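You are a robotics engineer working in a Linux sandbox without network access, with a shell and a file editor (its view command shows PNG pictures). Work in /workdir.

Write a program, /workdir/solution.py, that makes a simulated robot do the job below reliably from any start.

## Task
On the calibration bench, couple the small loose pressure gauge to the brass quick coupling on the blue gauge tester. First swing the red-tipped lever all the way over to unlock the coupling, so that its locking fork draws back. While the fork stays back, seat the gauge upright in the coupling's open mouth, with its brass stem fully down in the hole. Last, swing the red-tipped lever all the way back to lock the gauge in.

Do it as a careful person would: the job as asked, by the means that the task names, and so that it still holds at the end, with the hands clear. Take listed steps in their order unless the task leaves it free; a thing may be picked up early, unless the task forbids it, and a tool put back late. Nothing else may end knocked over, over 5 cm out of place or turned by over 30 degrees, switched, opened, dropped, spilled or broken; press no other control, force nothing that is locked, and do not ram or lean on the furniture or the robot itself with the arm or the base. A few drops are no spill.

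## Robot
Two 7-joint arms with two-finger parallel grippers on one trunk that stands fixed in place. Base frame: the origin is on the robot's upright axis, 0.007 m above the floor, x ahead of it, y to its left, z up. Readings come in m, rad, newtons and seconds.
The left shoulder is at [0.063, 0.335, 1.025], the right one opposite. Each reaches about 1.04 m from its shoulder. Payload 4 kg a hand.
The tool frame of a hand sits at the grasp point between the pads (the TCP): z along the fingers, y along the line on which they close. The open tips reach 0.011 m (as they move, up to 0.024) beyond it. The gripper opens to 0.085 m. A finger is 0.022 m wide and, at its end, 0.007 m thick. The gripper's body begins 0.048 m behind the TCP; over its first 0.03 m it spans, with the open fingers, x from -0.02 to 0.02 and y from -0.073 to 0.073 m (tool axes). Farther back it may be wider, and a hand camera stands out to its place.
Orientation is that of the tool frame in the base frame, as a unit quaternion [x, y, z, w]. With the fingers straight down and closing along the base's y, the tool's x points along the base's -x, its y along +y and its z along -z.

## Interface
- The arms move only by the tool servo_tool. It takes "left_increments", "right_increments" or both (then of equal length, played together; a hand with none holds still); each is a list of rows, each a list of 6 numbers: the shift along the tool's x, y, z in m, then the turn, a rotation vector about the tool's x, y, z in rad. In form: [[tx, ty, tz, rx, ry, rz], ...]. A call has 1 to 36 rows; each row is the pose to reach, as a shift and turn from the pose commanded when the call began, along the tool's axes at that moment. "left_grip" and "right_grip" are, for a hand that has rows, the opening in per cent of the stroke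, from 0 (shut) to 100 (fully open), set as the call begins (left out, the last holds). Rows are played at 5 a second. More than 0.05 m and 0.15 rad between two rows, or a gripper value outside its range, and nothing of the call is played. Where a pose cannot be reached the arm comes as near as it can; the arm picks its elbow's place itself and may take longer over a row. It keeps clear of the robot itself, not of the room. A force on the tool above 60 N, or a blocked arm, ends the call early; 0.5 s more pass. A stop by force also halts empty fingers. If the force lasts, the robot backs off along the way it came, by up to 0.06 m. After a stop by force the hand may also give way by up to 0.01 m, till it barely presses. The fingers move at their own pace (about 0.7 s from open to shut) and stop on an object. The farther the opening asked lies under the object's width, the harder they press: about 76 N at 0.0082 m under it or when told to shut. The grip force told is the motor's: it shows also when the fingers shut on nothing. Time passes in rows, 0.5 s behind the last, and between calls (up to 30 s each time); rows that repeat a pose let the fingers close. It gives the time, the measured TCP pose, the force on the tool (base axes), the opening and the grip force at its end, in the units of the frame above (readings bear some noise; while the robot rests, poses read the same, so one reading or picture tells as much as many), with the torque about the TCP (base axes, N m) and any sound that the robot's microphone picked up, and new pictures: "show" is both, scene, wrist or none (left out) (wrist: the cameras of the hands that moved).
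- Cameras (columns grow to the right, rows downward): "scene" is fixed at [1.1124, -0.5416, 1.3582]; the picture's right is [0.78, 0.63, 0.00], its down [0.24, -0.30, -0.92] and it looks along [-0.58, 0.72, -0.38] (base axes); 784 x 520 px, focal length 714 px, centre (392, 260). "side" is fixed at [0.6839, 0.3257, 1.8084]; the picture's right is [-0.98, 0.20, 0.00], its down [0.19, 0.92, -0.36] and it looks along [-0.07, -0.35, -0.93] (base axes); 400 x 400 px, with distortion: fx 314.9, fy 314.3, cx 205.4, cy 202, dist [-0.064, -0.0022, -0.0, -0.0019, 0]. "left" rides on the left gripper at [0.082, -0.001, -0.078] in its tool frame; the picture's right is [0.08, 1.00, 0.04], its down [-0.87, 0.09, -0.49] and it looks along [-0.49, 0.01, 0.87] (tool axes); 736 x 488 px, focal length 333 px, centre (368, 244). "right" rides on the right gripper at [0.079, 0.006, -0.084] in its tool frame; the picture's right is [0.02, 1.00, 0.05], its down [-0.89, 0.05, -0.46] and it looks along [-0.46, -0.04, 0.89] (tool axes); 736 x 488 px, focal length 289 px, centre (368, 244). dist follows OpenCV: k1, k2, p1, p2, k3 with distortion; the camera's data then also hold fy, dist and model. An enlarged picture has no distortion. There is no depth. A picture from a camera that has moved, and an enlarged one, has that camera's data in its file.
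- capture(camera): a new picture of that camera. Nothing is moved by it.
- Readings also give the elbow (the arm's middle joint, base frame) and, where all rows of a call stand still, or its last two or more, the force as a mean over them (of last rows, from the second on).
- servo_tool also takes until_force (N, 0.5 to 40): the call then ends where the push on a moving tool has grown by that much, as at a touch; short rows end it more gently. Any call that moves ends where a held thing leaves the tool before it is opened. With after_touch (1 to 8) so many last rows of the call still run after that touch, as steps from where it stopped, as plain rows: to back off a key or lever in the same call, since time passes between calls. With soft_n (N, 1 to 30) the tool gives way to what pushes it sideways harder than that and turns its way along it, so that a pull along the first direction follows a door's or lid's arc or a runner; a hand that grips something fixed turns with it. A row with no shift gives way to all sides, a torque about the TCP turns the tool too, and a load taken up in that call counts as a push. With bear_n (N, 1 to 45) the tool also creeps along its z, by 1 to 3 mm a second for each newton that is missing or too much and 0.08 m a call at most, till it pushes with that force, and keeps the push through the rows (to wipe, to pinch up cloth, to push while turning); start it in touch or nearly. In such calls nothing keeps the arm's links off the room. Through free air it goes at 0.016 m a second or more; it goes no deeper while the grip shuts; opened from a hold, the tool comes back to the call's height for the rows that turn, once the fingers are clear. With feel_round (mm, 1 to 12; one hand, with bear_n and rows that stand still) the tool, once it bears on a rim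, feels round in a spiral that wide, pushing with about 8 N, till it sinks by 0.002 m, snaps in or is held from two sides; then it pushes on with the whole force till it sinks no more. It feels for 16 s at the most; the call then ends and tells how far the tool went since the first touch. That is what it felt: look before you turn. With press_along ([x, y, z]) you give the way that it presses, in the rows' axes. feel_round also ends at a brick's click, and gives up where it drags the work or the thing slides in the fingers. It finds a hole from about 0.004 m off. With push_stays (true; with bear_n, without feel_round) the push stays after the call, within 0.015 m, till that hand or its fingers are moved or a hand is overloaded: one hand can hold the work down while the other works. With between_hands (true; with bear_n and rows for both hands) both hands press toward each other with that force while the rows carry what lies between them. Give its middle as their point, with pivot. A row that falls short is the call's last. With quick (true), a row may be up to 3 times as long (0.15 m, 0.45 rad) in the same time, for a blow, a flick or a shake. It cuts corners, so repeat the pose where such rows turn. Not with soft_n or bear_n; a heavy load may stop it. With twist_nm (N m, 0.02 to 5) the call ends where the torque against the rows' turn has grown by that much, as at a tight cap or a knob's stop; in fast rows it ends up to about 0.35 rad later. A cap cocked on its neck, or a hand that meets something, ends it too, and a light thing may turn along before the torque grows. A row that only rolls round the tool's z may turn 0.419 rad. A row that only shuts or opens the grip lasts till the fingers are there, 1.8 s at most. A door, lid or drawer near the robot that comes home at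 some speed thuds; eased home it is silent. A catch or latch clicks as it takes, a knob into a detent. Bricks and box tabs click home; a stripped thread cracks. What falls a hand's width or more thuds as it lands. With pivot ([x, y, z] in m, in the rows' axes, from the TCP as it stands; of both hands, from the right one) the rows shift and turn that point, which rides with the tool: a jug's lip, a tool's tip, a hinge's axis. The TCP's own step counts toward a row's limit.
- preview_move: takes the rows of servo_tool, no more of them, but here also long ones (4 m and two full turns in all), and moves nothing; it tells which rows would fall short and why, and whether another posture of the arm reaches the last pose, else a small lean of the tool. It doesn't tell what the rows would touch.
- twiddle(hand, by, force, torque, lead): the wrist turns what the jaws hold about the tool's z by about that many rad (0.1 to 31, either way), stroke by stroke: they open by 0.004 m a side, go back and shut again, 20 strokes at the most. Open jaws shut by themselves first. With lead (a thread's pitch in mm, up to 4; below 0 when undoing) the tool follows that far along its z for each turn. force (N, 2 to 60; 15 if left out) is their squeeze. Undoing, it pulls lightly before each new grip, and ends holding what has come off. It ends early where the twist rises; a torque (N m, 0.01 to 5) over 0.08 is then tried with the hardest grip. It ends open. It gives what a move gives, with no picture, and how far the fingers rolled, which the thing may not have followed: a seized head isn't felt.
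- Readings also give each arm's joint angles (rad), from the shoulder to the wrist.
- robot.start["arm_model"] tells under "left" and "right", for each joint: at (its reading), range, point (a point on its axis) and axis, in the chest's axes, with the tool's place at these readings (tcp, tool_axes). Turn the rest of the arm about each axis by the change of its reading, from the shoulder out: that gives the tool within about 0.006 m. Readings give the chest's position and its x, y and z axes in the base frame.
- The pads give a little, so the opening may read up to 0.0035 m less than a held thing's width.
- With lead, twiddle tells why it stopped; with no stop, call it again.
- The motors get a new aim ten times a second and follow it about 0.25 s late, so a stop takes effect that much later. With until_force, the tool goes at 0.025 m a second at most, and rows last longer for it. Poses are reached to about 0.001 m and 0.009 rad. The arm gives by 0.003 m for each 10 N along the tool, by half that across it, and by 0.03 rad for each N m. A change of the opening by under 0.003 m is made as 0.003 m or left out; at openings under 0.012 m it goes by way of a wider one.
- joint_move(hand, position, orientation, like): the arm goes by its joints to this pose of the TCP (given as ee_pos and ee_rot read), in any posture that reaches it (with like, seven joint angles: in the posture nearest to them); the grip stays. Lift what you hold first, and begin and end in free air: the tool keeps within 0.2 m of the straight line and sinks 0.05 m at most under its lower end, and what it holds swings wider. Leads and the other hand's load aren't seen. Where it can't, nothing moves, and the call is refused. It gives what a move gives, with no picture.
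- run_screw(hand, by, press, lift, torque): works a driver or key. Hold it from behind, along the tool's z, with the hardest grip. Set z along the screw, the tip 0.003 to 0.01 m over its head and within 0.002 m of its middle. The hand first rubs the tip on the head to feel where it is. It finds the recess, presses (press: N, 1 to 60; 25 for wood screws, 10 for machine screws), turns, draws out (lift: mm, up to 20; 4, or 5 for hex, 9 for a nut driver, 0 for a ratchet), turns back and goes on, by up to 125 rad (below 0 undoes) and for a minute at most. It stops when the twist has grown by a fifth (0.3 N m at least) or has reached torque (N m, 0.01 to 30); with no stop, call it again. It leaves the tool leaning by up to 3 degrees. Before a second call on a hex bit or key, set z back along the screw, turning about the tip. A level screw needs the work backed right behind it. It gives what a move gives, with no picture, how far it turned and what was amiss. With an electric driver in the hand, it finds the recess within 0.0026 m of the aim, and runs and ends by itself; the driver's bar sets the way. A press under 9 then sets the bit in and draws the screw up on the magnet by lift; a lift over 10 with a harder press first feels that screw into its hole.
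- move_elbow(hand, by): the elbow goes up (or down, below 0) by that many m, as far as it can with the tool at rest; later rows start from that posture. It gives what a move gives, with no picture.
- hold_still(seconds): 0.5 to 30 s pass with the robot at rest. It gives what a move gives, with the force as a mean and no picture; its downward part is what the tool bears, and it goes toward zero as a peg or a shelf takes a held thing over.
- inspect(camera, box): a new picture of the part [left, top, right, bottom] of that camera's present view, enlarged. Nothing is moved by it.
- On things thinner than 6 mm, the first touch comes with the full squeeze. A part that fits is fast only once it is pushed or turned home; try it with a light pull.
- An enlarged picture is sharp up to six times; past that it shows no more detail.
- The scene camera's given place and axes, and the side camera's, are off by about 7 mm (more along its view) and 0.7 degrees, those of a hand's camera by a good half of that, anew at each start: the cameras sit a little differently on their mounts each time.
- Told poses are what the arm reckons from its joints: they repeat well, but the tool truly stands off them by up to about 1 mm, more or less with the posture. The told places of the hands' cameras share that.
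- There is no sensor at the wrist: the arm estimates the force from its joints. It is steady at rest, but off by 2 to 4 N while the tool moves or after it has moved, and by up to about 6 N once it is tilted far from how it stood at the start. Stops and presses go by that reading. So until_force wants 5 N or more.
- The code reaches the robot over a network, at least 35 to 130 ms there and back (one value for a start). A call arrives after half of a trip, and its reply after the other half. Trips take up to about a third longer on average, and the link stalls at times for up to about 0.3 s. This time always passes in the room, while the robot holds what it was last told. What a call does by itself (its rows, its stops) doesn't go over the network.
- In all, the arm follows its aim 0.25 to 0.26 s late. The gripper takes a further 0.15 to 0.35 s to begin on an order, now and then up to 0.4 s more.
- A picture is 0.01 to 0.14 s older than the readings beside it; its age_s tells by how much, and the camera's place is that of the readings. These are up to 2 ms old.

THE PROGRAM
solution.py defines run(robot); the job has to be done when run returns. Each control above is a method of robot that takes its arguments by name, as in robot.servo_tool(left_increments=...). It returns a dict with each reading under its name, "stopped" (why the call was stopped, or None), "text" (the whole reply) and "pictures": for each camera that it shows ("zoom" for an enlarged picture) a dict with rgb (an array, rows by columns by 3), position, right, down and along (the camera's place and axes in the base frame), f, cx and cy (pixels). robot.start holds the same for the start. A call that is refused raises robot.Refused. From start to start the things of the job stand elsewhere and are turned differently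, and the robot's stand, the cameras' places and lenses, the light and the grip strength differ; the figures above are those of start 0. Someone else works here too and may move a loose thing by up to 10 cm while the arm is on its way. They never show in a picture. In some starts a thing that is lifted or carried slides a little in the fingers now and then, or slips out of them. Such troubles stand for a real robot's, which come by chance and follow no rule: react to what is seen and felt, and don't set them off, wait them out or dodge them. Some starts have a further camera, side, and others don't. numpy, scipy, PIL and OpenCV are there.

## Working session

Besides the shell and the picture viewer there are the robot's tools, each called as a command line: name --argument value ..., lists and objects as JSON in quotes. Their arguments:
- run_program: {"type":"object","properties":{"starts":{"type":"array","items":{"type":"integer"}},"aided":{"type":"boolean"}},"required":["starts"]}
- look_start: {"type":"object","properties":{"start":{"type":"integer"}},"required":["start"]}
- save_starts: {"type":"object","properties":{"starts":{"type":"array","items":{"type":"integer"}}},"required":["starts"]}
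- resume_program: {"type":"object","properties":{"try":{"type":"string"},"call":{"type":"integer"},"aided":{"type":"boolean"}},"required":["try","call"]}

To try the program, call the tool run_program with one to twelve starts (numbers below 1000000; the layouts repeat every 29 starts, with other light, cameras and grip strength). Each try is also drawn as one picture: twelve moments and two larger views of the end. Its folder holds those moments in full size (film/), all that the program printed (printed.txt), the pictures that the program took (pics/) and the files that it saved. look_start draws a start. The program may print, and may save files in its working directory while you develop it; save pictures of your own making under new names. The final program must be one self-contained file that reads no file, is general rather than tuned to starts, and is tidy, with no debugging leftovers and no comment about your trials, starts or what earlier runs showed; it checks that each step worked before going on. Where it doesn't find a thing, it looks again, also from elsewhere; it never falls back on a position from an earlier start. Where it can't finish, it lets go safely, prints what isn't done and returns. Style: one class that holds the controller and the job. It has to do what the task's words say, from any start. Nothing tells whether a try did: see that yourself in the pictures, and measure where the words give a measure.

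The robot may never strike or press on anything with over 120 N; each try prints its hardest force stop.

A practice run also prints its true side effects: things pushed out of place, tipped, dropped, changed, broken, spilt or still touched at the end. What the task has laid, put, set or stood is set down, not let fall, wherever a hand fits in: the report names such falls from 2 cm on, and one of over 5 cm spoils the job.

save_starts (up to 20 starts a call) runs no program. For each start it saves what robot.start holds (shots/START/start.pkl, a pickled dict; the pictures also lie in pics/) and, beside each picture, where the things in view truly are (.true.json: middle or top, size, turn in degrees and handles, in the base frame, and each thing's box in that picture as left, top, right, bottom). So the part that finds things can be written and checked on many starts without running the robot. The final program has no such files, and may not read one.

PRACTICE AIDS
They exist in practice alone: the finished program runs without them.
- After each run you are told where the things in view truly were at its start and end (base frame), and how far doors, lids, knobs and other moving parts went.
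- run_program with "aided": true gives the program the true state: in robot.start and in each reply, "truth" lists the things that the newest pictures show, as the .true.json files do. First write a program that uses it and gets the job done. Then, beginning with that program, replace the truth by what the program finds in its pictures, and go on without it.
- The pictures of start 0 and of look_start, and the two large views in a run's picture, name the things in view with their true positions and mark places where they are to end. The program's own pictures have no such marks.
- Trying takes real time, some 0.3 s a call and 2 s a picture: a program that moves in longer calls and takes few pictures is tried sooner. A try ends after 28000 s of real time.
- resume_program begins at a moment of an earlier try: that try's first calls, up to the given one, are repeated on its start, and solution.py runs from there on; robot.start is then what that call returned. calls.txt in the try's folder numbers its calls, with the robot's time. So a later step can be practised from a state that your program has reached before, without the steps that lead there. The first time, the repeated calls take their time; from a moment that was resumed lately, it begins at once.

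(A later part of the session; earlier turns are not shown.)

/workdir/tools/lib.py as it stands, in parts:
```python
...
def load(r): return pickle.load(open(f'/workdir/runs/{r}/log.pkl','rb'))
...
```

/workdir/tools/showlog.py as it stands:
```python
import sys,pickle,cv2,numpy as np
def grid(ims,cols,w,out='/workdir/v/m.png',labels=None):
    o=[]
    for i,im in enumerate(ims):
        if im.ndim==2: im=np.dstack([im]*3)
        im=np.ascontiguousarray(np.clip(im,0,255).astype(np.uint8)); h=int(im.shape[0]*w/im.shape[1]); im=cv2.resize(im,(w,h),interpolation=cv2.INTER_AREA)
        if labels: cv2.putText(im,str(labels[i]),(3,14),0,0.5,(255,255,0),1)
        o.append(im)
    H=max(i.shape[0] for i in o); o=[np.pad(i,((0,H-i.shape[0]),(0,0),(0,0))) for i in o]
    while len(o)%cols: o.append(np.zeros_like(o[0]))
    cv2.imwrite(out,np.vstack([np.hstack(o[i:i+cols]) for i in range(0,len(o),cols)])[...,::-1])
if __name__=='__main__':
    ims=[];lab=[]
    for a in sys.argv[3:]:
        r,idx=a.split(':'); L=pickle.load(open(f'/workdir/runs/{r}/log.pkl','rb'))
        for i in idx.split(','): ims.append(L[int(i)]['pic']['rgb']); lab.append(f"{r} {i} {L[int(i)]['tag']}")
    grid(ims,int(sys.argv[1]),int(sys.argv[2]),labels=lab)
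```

```bash
cd /workdir && ls . src tools dev runs && cat src/10_geometry.py src/20_vision.py
```

```text
.:
dev
pics
runs
shots
solution.py
src
start0
tools
v

dev:
base.py
e1.py
e2.py
e3.py
e4.py
e5.py
e6.py

runs:
003_start0
004_start0
005_start0
006_start116
006_start29
006_start58
006_start87
007_start12
007_start17
007_start22
008_start10
009_start11

src:
10_geometry.py
20_vision.py

tools:
lib.py
mont.py
showlog.py
summ.py
t_ba.py
t_finger.py
t_hand.py
t_model.py
from types import SimpleNamespace

import cv2
import numpy as np
from scipy import ndimage
from scipy.spatial import cKDTree
from scipy.spatial.transform import Rotation

DEG = np.pi / 180
X, Y, Z = np.eye(3)


# ---------------------------------------------------------------- poses (4 x 4 matrices)

def unit(v):
    return v / np.maximum(np.linalg.norm(v, axis=-1, keepdims=True), 1e-12)


def pose(place=(0, 0, 0), axes=np.eye(3)):
    matrix = np.eye(4)
    matrix[:3, :3], matrix[:3, 3] = axes, place
    return matrix


def turn(rotvec):
    return Rotation.from_rotvec(rotvec).as_matrix()


def rotvec_of(axes):
    return Rotation.from_matrix(axes[:3, :3]).as_rotvec()


def inverse(frame):
    return pose(-frame[:3, :3].T @ frame[:3, 3], frame[:3, :3].T)


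def apply(frame, points):
    return np.asarray(points) @ frame[:3, :3].T + frame[:3, 3]


def shifted(frame, by):
    return pose(frame[:3, 3] + by, frame[:3, :3])


def gap_between(a, b):
    """The distance and the angle between two poses."""
    return np.linalg.norm(a[:3, 3] - b[:3, 3]), np.linalg.norm(rotvec_of(inverse(a) @ b))


def heading(v):
    return np.arctan2(v[1], v[0])


def level(azimuth):
    return np.array([np.cos(azimuth), np.sin(azimuth), 0.0])


def tool_axes(azimuth, tilt):
    """Tool axes with the camera on top and the fingers `tilt` up from straight down."""
    x = level(azimuth) * np.cos(tilt) + Z * np.sin(tilt)
    z = level(azimuth) * np.sin(tilt) - Z * np.cos(tilt)
    return np.column_stack([x, np.cross(z, x), z])


def steps_along(start, goals, step, angle):
    """Poses at most `step` and `angle` apart, on straight lines through the goals."""
    poses = []
    for goal in goals:
        far, wide = gap_between(start, goal)
        count = int(max(far / step, wide / angle)) + 1
        shift, spin = goal[:3, 3] - start[:3, 3], rotvec_of(inverse(start) @ goal)
        poses += [pose(start[:3, 3] + shift * part, start[:3, :3] @ turn(spin * part))
                  for part in np.arange(1, count + 1) / count]
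        start = goal
    return poses


# ---------------------------------------------------------------- solids (sizes given in mm)

def box(x, y, z):
    low, high = np.array([sorted(x), sorted(y), sorted(z)]).T / 1000
    return SimpleNamespace(round=False, frame=pose((low + high) / 2), half=(high - low) / 2)


def rod(a, b, radius):
    a, b = np.array(a) / 1000, np.array(b) / 1000
    z = unit(b - a)
    x = unit(np.cross(Y if abs(z[1]) < 0.9 else Z, z))
    frame = pose((a + b) / 2, np.column_stack([x, np.cross(z, x), z]))
    return SimpleNamespace(round=True, frame=frame,
                           half=np.array([radius / 1000, np.linalg.norm(b - a) / 2]))


def placed(frame, solids):
    return [SimpleNamespace(round=s.round, frame=frame @ s.frame, half=s.half) for s in solids]


def distance_to(solids, points):
    """Signed distance of each point from the nearest of the solids."""
    flat = np.reshape(points, (-1, 3)).T
    nearest = np.full(flat.shape[1], np.inf)
    for solid in solids:
        local = np.abs(solid.frame[:3, :3].T @ (flat - solid.frame[:3, 3:]))
        if solid.round:
            local = np.array([np.sqrt(local[0] ** 2 + local[1] ** 2), local[2]])
        local -= solid.half[:, None]
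        outside = np.sqrt((np.maximum(local, 0) ** 2).sum(0))
        nearest = np.minimum(nearest, outside + np.minimum(local.max(0), 0))
    return nearest.reshape(np.shape(points)[:-1])


def along_line(a, b, spacing):
    """Points on a line and their tangents, one row of six each."""
    count = int(np.linalg.norm(b - a) / spacing + 0.5)
    points = a + np.outer((np.arange(count) + 0.5) / max(count, 1), b - a)
    return np.hstack([points, np.tile(unit(b - a), (count, 1))])


def outline(solids, eye, spacing):
    """Points and tangents on the edges and contours that solids have when seen from `eye`."""
    found = []
    for solid in solids:
        parts = []
        if solid.round:
            radius, half = solid.half
            angle = np.linspace(0, 2 * np.pi, int(2 * np.pi * radius / spacing) + 4, endpoint=False)
            ring = np.column_stack([np.cos(angle), np.sin(angle), 0 * angle])
            parts += [np.hstack([ring * radius + Z * end, np.cross(Z, ring)]) for end in {half, -half}]
            local = apply(inverse(solid.frame), eye)
            spread = np.arccos(min(1.0, radius / max(np.hypot(*local[:2]), 1e-9)))
            for side in (-spread, spread):
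                middle = level(heading(local) + side) * radius
                parts.append(along_line(middle - Z * half, middle + Z * half, spacing))
        else:
            for axis in range(3):
                for signs in ((0, 1, 1), (0, 1, -1), (0, -1, 1), (0, -1, -1)):
                    middle, reach = np.roll(signs, axis) * solid.half, np.eye(3)[axis] * solid.half
                    parts.append(along_line(middle - reach, middle + reach, spacing))
        found.append(move_edges(solid.frame, np.vstack(parts)))
    return np.vstack(found)


def move_edges(frame, edges):
    return np.hstack([apply(frame, edges[:, :3]), edges[:, 3:] @ frame[:3, :3].T])


def in_sight(points, eye, solids):
    """Which of the points no solid hides from `eye`."""
    rays = eye - points
    lengths = np.linalg.norm(rays, axis=1, keepdims=True)
    travel = np.minimum(np.geomspace(0.0008, 0.45, 30), lengths - 0.05)
    probes = points[:, None] + travel[..., None] * (rays / lengths)[:, None]
    return distance_to(solids, probes).min(1) > -0.0002


# ---------------------------------------------------------------- pictures

def make_view(picture, correction):
    """A picture, balanced to grey, with its camera's corrected pose and its gradients."""
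    rgb = picture["rgb"].astype(np.float32)
    pixels = rgb[::4, ::4].reshape(-1, 3) + 1
    gain = np.ones(3)
    for limit in (0.4, 0.2):
        even = pixels * gain
        grey = pixels[(even.min(1) > (1 - limit) * even.max(1)) & (pixels.max(1) < 245)]
        if len(grey) > 200:
            gain = 1 / np.median(grey / grey.mean(1, keepdims=True), axis=0)
    rgb *= gain.astype(np.float32)
    smooth = cv2.GaussianBlur(rgb, (0, 0), 0.8)
    slopes = [cv2.Sobel(smooth, cv2.CV_32F, dx, 1 - dx) / 8 for dx in (1, 0)]
    frame = camera_pose(picture) @ correction
    return SimpleNamespace(rgb=rgb, smooth=smooth, slopes=slopes, frame=frame, eye=frame[:3, 3],
                           f=picture["f"], centre=np.array([picture["cx"], picture["cy"]]) - 0.5,
                           size=np.array(rgb.shape[1::-1]), hands=[])


def camera_pose(picture):
    axes = np.column_stack([picture["right"], picture["down"], picture["along"]])
    return pose(picture["position"], Rotation.from_matrix(axes).as_matrix())


def project(view, points):
    local = (points - view.eye) @ view.frame[:3, :3]
    return view.centre + view.f * local[..., :2] / np.maximum(local[..., 2:], 1e-3)


def ray_through(view, pixels):
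    flat = (np.asarray(pixels) - view.centre) / view.f
    return unit(np.concatenate([flat, np.ones_like(flat[..., :1])], -1) @ view.frame[:3, :3].T)


def in_frame(view, pixels, border=2):
    return ((pixels >= border) & (pixels <= view.size - 1 - border)).all(-1)


def edges_near(view, edges, reach):
    """For each model edge point, the picture's edges that run the same way within `reach` m."""
    pixels = project(view, edges[:, :3])
    along = project(view, edges[:, :3] + edges[:, 3:] * 1e-4) - pixels
    scale = view.f / np.maximum((edges[:, :3] - view.eye) @ view.frame[:3, 2], 1e-3)
    keep = in_frame(view, pixels) & (np.linalg.norm(along, axis=1) > 0.25e-4 * scale)
    if not keep.any():
        return None
    points, pixels, along, scale = edges[keep, :3], pixels[keep], unit(along[keep]), scale[keep]
    across = along[:, ::-1] * [1, -1]
    half = int(np.clip(reach * np.median(scale), 4, 90))
    where = (pixels[:, None] + np.arange(-half, half + 1)[:, None] * across[:, None]).astype(np.float32)
    du, dv = (cv2.remap(slope, where, None, cv2.INTER_LINEAR) for slope in view.slopes)
    step = np.linalg.norm(du * across[:, :1, None] + dv * across[:, 1:, None], axis=2)
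    aligned = step ** 2 / ((du ** 2 + dv ** 2).sum(2) + 1e-6)
    before, at, after = step[:, :-2], step[:, 1:-1], step[:, 2:]
    strength = (at >= before) * (at > after) * at ** 2 / (at ** 2 + 60) * aligned[:, 1:-1] ** 6
    offset = np.arange(1 - half, half) + (before - after) / np.minimum(2 * (before + after - 2 * at), -1e-6)
    best = np.argsort(-strength, axis=1)[:, :7]
    return SimpleNamespace(view=view, points=points, pixels=pixels, across=across, scale=scale,
                           offset=np.take_along_axis(offset, best, 1),
                           strength=np.take_along_axis(strength, best, 1))


def fit_pose(views, edges_of, frame, free, blurs):
    """Pull a model's edges onto the edges in the pictures, from a wide blur down to a fine one.

    `free` lists what may change, of the shifts (0-2) along and the turns (3-5) about the base axes.
    Returns the pose and the share of the model's edges that the pictures bear out.
    """
    share = 0.0
    for blur in blurs:
        matches = [edges_near(view, edges_of(frame, view), 3 * blur) for view in views]
        matches = [match for match in matches if match]
        if not matches:
            return frame, 0.0
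        first = inverse(frame)
        for _ in range(8):
            normal, pull, support = np.eye(len(free)) * 1e3, np.zeros(len(free)), []
            for m in matches:
                points = apply(frame @ first, m.points)
                pixels = project(m.view, points)
                slope = np.column_stack([((project(m.view, points + axis * 1e-5) - pixels)
                                          * m.across).sum(1) * 1e5 for axis in (X, Y, Z)])
                slope = np.hstack([slope, np.cross(points - frame[:3, 3], slope) * 20])[:, free]
                miss = m.offset - ((pixels - m.pixels) * m.across).sum(1, keepdims=True)
                width = np.maximum(blur * m.scale, 0.7)
                vote = m.strength * np.exp(-0.5 * (miss / width[:, None]) ** 2)
                weight = vote / (vote.sum(1, keepdims=True) + 0.3) / width[:, None] ** 2
                normal += slope.T @ (slope * weight.sum(1, keepdims=True))
                pull += slope.T @ (weight * miss).sum(1)
                support.append(vote.max(1))
            change = np.zeros(6)
            change[free] = 1.5 * np.linalg.solve(normal, pull)
            frame = pose(frame[:3, 3] + change[:3], turn(change[3:] * 20) @ frame[:3, :3])
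        share = np.concatenate(support).mean()
    return frame, share
```

```bash
cd /workdir && cat tools/lib.py tools/t_finger.py tools/t_model.py dev/base.py dev/e6.py
```

```text
import glob,pickle,sys,time
sys.path.insert(0,'/workdir/tools')
from showlog import grid
for _f in sorted(glob.glob('/workdir/src/*.py')): exec(compile(open(_f).read(),_f,'exec'))
np.set_printoptions(precision=4,suppress=True,linewidth=170)
def load(r): return pickle.load(open(f'/workdir/runs/{r}/log.pkl','rb'))
def draw(view,pts,col=(255,0,255),im=None,k=1):
    if im is None: im=cv2.resize(np.clip(view.rgb,0,255).astype(np.uint8),None,fx=k,fy=k,interpolation=cv2.INTER_CUBIC)
    uv=project(view,pts[:,:3]); uv=uv[in_frame(view,uv)]
    for u,v in (uv+0.5)*k-0.5: cv2.circle(im,(int(u*16),int(v*16)),12,col,-1,cv2.LINE_AA,4)
    return im
from lib import *
def pad_edges(w,sil=1.57,th=6.66,z0=-26.4,z1=11,hw=10.95,da=0,sp=0.0008):
    L=[]
    for s in (1,-1):
        a,b,c=s*(w*500+da),s*(w*500+sil),s*(w*500+th)
        for p,q in [((hw,b,z0+1),(hw,b,z1-4)),((hw,c,z0+1),(hw,c,z1-4)),((hw,a,z0),(hw,c-s*.5,z0)),((-hw,a,z0+1),(-hw,a,z1-4)),((hw-3,a,z1),(-hw+3,a,z1)),((hw-1,b,z0),(-hw+1,b,z0)),((hw-1,a,z0),(-hw+1,a,z0)),((hw,a,z0+1),(hw,a,z1-4))]:
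            L.append(along_line(np.array(p)/1000,np.array(q)/1000,sp))
    return L
def calib(L,h,**kw):
    E=[e for e in L if e['tag']=='finger' and e['cam']==h]; T=pose(*E[0][h]); w=0.0853
    V=[make_view(e['pic'],np.eye(4)) for e in E]; M=np.vstack(pad_edges(w,**kw))
    f=lambda f,v:move_edges(f,M)
    c=[fit_pose(V,f,shifted(T,T[:3,:3]@d*0.004),[0,1,2],[0.003,0.0015,0.0008,0.0004]) for d in [0*X,X,-X,Y,-Y,Z,-Z]]
    F,sh=fit_pose(V,f,max(c,key=lambda a:a[1])[0],list(range(6)),[0.0004,0.0002,0.0001])
    C=V[0].frame
    return inverse(C)@T@inverse(F)@C,T,F,V,sh,[round(a[1],2) for a in c]
if __name__=='__main__':
  S=[]
  for r in ['007_start12','007_start17','007_start22']:
    L=load(r)
    for h in ('left','right'):
        t=time.time(); K,T,F,V,sh,c=calib(L,h); S.append([F,V,T]); print(r,h,round(sh,2),K[:3,3]*1000,rotvec_of(K)/DEG,c,round(time.time()-t,1))
  from scipy.optimize import minimize
  names=['sil','th','z0','hw','da']; x0=np.array([1.55,6.7,-26.5,11,0])
  def cost(x):
      M=np.vstack(pad_edges(0.0853,**dict(zip(names,x)))); return -np.mean([fit_pose(V,lambda f,v:move_edges(f,M),F,list(range(6)),[0.0002,0.0001])[1] for F,V,T in S])
  for it in range(3):
    for i in range(4):
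      d=np.eye(5)[i]*0.06; a,b,c=cost(x0-d),cost(x0),cost(x0+d); x0=x0+d*np.clip((a-c)/(2*max(a+c-2*b,1e-4)),-2,2)
    print(x0,cost(x0))
  M=np.vstack(pad_edges(0.0853,**dict(zip(names,x0))))
  for F,V,T in S:
      F,sh=fit_pose(V,lambda f,v:move_edges(f,M),F,list(range(6)),[0.0002,0.0001]); C=V[0].frame; K=inverse(C)@T@inverse(F)@C; print(round(sh,2),K[:3,3]*1000,rotvec_of(K)/DEG)
from t_finger import *
def true_tester(tr):
    P=np.array(tr['gauge comparator test port']['top']); ey=-unit(np.array(tr['gauge comparator port lock']['axis'])); return pose(P-Z*0.1,np.c_[np.cross(ey,Z),ey,Z])
def true_gauge(tr):
    g=tr['pressure gauge']; return pose(np.array(g['centre'])+Z*0.017,turn(Z*g['yaw']*DEG))
def vis_edges(solids,v,sp):
    e=outline(solids,v.eye,sp); e=e[in_frame(v,project(v,e[:,:3]))]; return e[in_sight(e[:,:3],v.eye,solids)]
def score(v,e,blur):
    m=edges_near(v,e,3*blur)
    if not m: return np.zeros(0)
    w=np.maximum(blur*m.scale,0.7)[:,None]; return (m.strength*np.exp(-0.5*(m.offset/w)**2)).max(1)
def tester(p):
    p=SimpleNamespace(**p); c=p.c
    return [box((p.px0,p.px1),(p.py0,p.py1),(0,p.pz)),box((p.bx0,p.bx1),(p.by0+c,p.by1-c),(p.pz+c,p.bz-c)),box((p.bx0+c,p.bx1-c),(p.by0,p.by1),(p.pz+c,p.bz-c)),box((p.bx0+c,p.bx1-c),(p.by0+c,p.by1-c),(p.pz,p.bz)),
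      box((p.sx0,p.sx1),(100-p.sw,100+p.sw),(p.bz,p.sz)),rod((p.ux0,100,110),(p.ux1,100,110),p.ur),rod((-240,100,175),(p.hx,100,175),p.hr),box((-236,-228),(90,110),(80,185)),
      rod((p.rx,p.ry,55),(p.rx,p.ry,p.rz-60),8),rod((p.rx0,p.ry,p.rz),(p.rx1,p.ry,p.rz),p.rr),rod((0,0,55),(0,0,120),17)]
def port(p):
    p=SimpleNamespace(**p); lv=pose([0,p.ly/1000,0.085],turn(-Y*80*DEG))
    return [rod((0,0,p.m0),(0,0,p.m1-p.mc),p.mr),rod((0,0,110),(0,0,p.m1),p.mr-p.mc),rod((0,0,p.m1),(0,0,p.m1),p.ir),box((-p.kx,p.kx),(p.ky0,p.ky1),(55,p.kz)),rod((0,0,55),(0,0,100),15),
       rod((0,-15,85),(0,p.sy,85),p.sr)]+placed(lv,[rod((0,-p.hw,0),(0,p.hw,0),p.hr),rod((0,0,0),(0,0,50),p.ar),rod((0,0,p.t0),(0,0,p.t1),p.tr),rod((0,0,p.t0-p.tc),(0,0,p.t1+p.tc),p.tr-p.tc)])
def gauge(p):
    p=SimpleNamespace(**p)
    return [rod((0,p.y0,0),(0,0,0),p.r-p.c),rod((0,p.y0+p.c,0),(0,p.y1,0),p.r),rod((0,p.y1,0),(0,p.y2,0),p.rb),rod((0,0,0),(0,p.y3,0),p.rf),
      rod((0,p.sy,-30),(0,p.sy,p.hz),p.hr),rod((0,p.sy,-40),(0,p.sy,p.cz),p.cr),rod((0,p.sy,-50),(0,p.sy,-66),p.nr),rod((0,p.sy,p.f1),(0,p.sy,p.f0),p.fr)]
P0={'tester':dict(px0=-160,px1=100,py0=-80,py1=280,pz=6,bx0=-120,bx1=75,by0=-50,by1=250,bz=55,c=5,sx0=-105,sx1=25,sw=30,sz=90,ux0=-229,ux1=30,ur=26,hx=-305,hr=11,rx=10,ry=200,rz=250,rx0=-5,rx1=22,rr=62),
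 'port':dict(m0=101,m1=120,mc=1.2,mr=17,ir=9.5,kx=14,ky0=18,ky1=50,kz=105,sy=-48,sr=5,ly=-56,hw=6,hr=11,ar=5,t0=43,t1=69,tr=9,tc=1.5),
 'gauge':dict(y0=-12,r=32.5,c=1.5,y1=8,y2=11,rb=34,y3=12,rf=31,sy=0,hz=-46,hr=9,cz=-54,cr=6.5,nr=3,f1=-64,f0=-67.5,fr=6.5)}
if __name__=='__main__':
    which=sys.argv[1]; model=globals()[which]; p=P0[which]; ims=[]
    tags={'tester':('survey','port_full','gauge_full'),'port':('port',),'gauge':('gauge',)}[which]; sp={'tester':0.008,'port':0.0012,'gauge':0.0012}[which]
    S=[]
    for r in sys.argv[3:]:
        L=load(r); E=[e for e in L if e['tag'] in tags]; K=calib(L,E[0]['cam'])[0]
        if which=='tester': E=E[::2]
        S.append([(true_gauge if which=='gauge' else true_tester)(E[-1]['truth']),[make_view(e['pic'],K) for e in E]]); S[-1].append(S[-1][0])
    for blur in eval(sys.argv[2]):
        for s in S:
            s[0],sh=fit_pose(s[1],lambda f,v:vis_edges(placed(f,model(p)),v,sp),s[0],[0,1,2,5] if which!='tester' else [5],[blur/1000]); D=inverse(s[2])@s[0]; print(round(sh,2),(D[:3,3]*1000).round(1),round(rotvec_of(D)[2]/DEG,1),end=' | ')
        cost=lambda q:np.concatenate([score(v,vis_edges(placed(s[0],model(q)),v,sp),blur/1000) for s in S for v in s[1]]).mean()
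        best=cost(p)
        for k in p:
            for d in (blur*0.7,-blur*0.7):
                while True:
                    q=dict(p); q[k]+=d; c=cost(q)
                    if c<=best+2e-4 or abs(q[k]-P0[which][k])>(20 if which=='tester' else 2.5): break
                    p,best=q,c
        print(round(best,3))
    print({k:round(v,1) for k,v in p.items()})
    for s in S:
        for v in s[1]: ims.append(draw(v,vis_edges(placed(s[0],model(p)),v,sp/2 if which=='tester' else sp)))
    grid(ims[-6:],3,660)
import numpy as np, cv2, pickle, time
from scipy.spatial.transform import Rotation as Rot
UP=np.array([0,0,1.])
def unit(v): v=np.asarray(v,float); return v/np.linalg.norm(v)
def toolR(az,tilt,roll=0.):
    """fingers point along azimuth az, tilt from straight down; camera on top"""
    h=np.array([np.cos(az),np.sin(az),0])
    z=h*np.sin(tilt)-UP*np.cos(tilt); x=h*np.cos(tilt)+UP*np.sin(tilt)
    return np.c_[x,np.cross(z,x),z]@Rot.from_rotvec([0,0,roll]).as_matrix()
class Dev:
    def __init__(s,robot):
        s.r=robot; s.last=dict(robot.start); s.log=[]; s.truth={}
        s.note(robot.start)
    def note(s,rep):
        s.last.update({k:v for k,v in rep.items() if k!='pictures'})
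        for t in rep.get('truth',[]) or []: s.truth[t['name']]=t
        return rep
    def pose(s,h): return np.array(s.last[h+'_ee_pos']),Rot.from_quat(s.last[h+'_ee_rot']).as_matrix()
    def path(s,h,poses,grip=None,step=0.04,astep=0.13,hold=1,**kw):
        p0,R0=s.pose(h); rows=[]; p,R=p0,R0; dense=[]
        for q,Q in poses:
            w=Rot.from_matrix(R.T@Q).as_rotvec()
            n=max(1,int(np.ceil(max(np.linalg.norm(q-p)/step,np.linalg.norm(w)/astep))))
            for i in range(1,n+1): dense.append((p+(q-p)*i/n,R@Rot.from_rotvec(w*i/n).as_matrix()))
            p,R=q,Q
        dense+=[dense[-1]]*hold
        while dense:
            p0,R0=s.pose(h); rows=[]
            while dense and len(rows)<36:
                q,Q=dense[0]; w=Rot.from_matrix(R0.T@Q).as_rotvec()
                if np.linalg.norm(w)>2.8: break
                rows.append([*map(float,R0.T@(q-p0)),*map(float,w)]); dense.pop(0)
            a={h+'_increments':rows}
            if grip is not None: a[h+'_grip']=grip
            rep=s.note(s.r.servo_tool(**a,**kw))
            if rep['stopped']: print('STOP',rep['stopped']); break
        p0,R0=s.pose(h)
        print(h,'at',p0.round(4),'err',(p0-p).round(4),round(np.linalg.norm(Rot.from_matrix(R0.T@R).as_rotvec()),4),'q',np.round(s.last[h+'_joint angles'],2),'F',s.last[h+'_ft_force'],'open',s.last[h+'_opening'],'t',s.last['t'])
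        return rep
    def move(s,h,p,R,**kw): return s.path(h,[(np.asarray(p,float),R)],**kw)
    def keep(s,tag,cam,pic):
        s.log.append(dict(tag=tag,cam=cam,pic=pic,left=s.pose('left'),right=s.pose('right'),truth=dict(s.truth),lo=s.last['left_opening'],ro=s.last['right_opening']))
        return pic
    def cap(s,cam,tag=''):
        rep=s.note(s.r.capture(camera=cam)); return s.keep(tag,cam,rep['pictures'][cam])
    def zoom(s,cam,pic,pt,k,tag=''):
        d=np.asarray(pt)-pic['position']; z=d@pic['along']
        u=pic['cx']+pic['f']*(d@pic['right'])/z; v=pic['cy']+pic['f']*(d@pic['down'])/z
        H,W=pic['rgb'].shape[:2]; w,h=W/k/2,H/k/2
        u=np.clip(u,w,W-w); v=np.clip(v,h,H-h)
        rep=s.note(s.r.inspect(camera=cam,box=[int(u-w),int(v-h),int(u+w),int(v+h)]))
        return s.keep(tag,cam,rep['pictures']['zoom'])
    def save(s): pickle.dump(s.log,open('log.pkl','wb'))
def run(robot):
    d=Dev(robot); D=np.radians
    P=np.array(d.truth['gauge comparator test port']['top']); G=np.array(d.truth['pressure gauge']['centre'])
    L=d.truth['gauge comparator port lock']; ey=-unit(L['axis']); ex=np.cross(ey,UP); az=np.arctan2(ex[1],ex[0]); T=np.c_[ex,ey,UP]; O=P-UP*0.1
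    S={'left':np.array([.063,.335,1.025]),'right':np.array([.063,-.335,1.025])}
    mount={}
    for h in S:
        p,R=d.pose(h); c=robot.start['pictures'][h]; mount[h]=(R.T@(c['position']-p),R.T@np.c_[c['right'],c['down'],c['along']])
    def jm(h,p,R):
        w=p-R[:,2]*0.31-S[h]; q1=np.arctan2(w[1],w[0])*(1 if h=='right' else -1)
        try:
            t=d.last['t']; r=d.note(robot.joint_move(hand=h,position=list(map(float,p)),orientation=list(map(float,Rot.from_matrix(R).as_quat())),like=[float(q1),0.3,0,1.4,0,0.5,0]))
            print(h,'jm',np.round(d.last[h+'_joint angles'],2),(d.pose(h)[0]-p).round(4),r['stopped'],round(r['t']-t,1),round(np.linalg.norm(w),3)); return True
        except robot.Refused as e: print('refused',e,np.linalg.norm(w)); return False
    def eye(h,target,a,el,dist):
        u=np.array([np.cos(a)*np.cos(el),np.sin(a)*np.cos(el),-np.sin(el)]); R=toolR(a,np.pi/2-el+D(15))
        return target-u*dist-R@mount[h][0],R
    for h,sg in (('left',1),('right',-1)):
        jm(h,np.array([0.48,0.28*sg,1.33]),toolR(D(10*sg),D(50)))
    for h in S:
        pic=d.cap(h,'over'); p,R=d.pose(h)
        for sg in (1,-1): d.zoom(h,pic,p+R@[0.005,0.05*sg,-0.02],2.5,'finger')

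    def eye2(h,target,a,el,dist,extra=5):
        u=np.array([np.cos(a)*np.cos(el),np.sin(a)*np.cos(el),-np.sin(el)]); R=toolR(a,np.pi/2-el+D(extra))
        return target-u*dist-R@mount[h][0],R
    G=np.array(d.truth['pressure gauge']['centre']); a=D((d.truth['pressure gauge']['yaw']+90)%180-90)
    p,R=eye2('right',G,a,D(10),0.22,extra=0)
    jm('right',p+UP*0.2,R); d.move('right',p,R,step=0.02,hold=4)
    pic=d.cap('right','gauge_full'); G=np.array(d.truth['pressure gauge']['centre']); d.zoom('right',pic,G,2.2,'gauge')
    pic=d.cap('scene'); d.zoom('scene',pic,G,4,'sg'); d.zoom('scene',pic,G-UP*0.035,6,'sg')
    d.save()
```

View /workdir/start0/pics/000_scene.png

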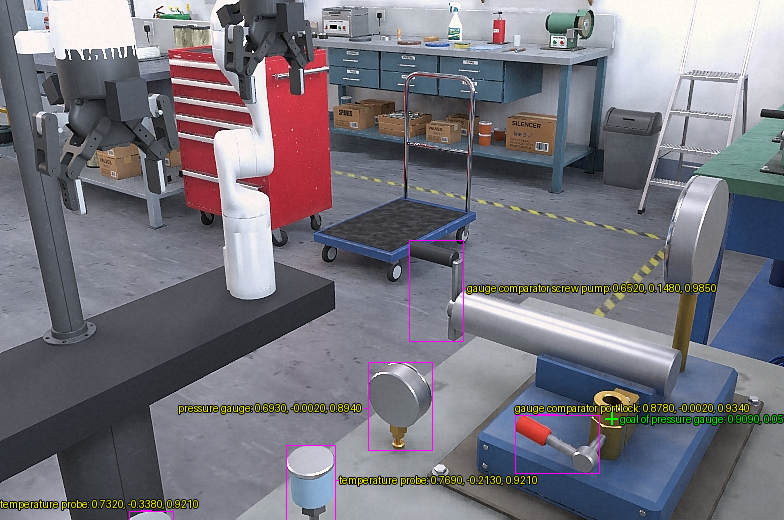

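```bash
cd /workdir && cat tools/showlog.py tools/summ.py && python3 -c "
import pickle
L=pickle.load(open('runs/009_start11/log.pkl','rb'))
for i,e in enumerate(L): print(i,e['tag'],e['cam'],e['pic']['f'])
" && python3 tools/showlog.py 2 900 009_start11:6,7,8,9
```

```text
import sys,pickle,cv2,numpy as np
def grid(ims,cols,w,out='/workdir/v/m.png',labels=None):
    o=[]
    for i,im in enumerate(ims):
        if im.ndim==2: im=np.dstack([im]*3)
        im=np.ascontiguousarray(np.clip(im,0,255).astype(np.uint8)); h=int(im.shape[0]*w/im.shape[1]); im=cv2.resize(im,(w,h),interpolation=cv2.INTER_AREA)
        if labels: cv2.putText(im,str(labels[i]),(3,14),0,0.5,(255,255,0),1)
        o.append(im)
    H=max(i.shape[0] for i in o); o=[np.pad(i,((0,H-i.shape[0]),(0,0),(0,0))) for i in o]
    while len(o)%cols: o.append(np.zeros_like(o[0]))
    cv2.imwrite(out,np.vstack([np.hstack(o[i:i+cols]) for i in range(0,len(o),cols)])[...,::-1])
if __name__=='__main__':
    ims=[];lab=[]
    for a in sys.argv[3:]:
        r,idx=a.split(':'); L=pickle.load(open(f'/workdir/runs/{r}/log.pkl','rb'))
        for i in idx.split(','): ims.append(L[int(i)]['pic']['rgb']); lab.append(f"{r} {i} {L[int(i)]['tag']}")
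    grid(ims,int(sys.argv[1]),int(sys.argv[2]),labels=lab)
import json,pickle,glob,sys,os
import numpy as np
def truth(s):
    out={}
    for f in sorted(glob.glob(f'/workdir/shots/{s}/pics/*.true.json')):
        for t in json.load(open(f))['things']:
            out.setdefault(t['name'],[])
            t={k:v for k,v in t.items() if k!='box'}
            if t not in out[t['name']]: out[t['name']].append(t)
    return out
if __name__=='__main__':
  for s in sorted(int(x) for x in os.listdir('/workdir/shots')):
    T=truth(s); d=pickle.load(open(f'/workdir/shots/{s}/start.pkl','rb'))
    print(s,list(d['pictures']), d['left_ee_pos'],d['right_ee_pos'],d['chest position'], d['pictures']['scene']['position'])
    for k in ['pressure gauge','gauge comparator test port','gauge comparator port lock']:
        for t in T.get(k,[]): print('    ',{a:b for a,b in t.items() if a not in('name','moves')})
    print('    ',[k for k in T if k not in ['pressure gauge','gauge comparator test port','gauge comparator port lock','gauge comparator screw pump','temperature probe']])
0 over left 325.5
1 finger left 810.4
2 finger left 810.4
3 over right 307.0
4 finger right 764.4
5 finger right 768.3
6 gauge_full right 307.0
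7 gauge right 676.5
8  scene 714.3
9 sg scene 2857.4
10 sg scene 4269.6
```

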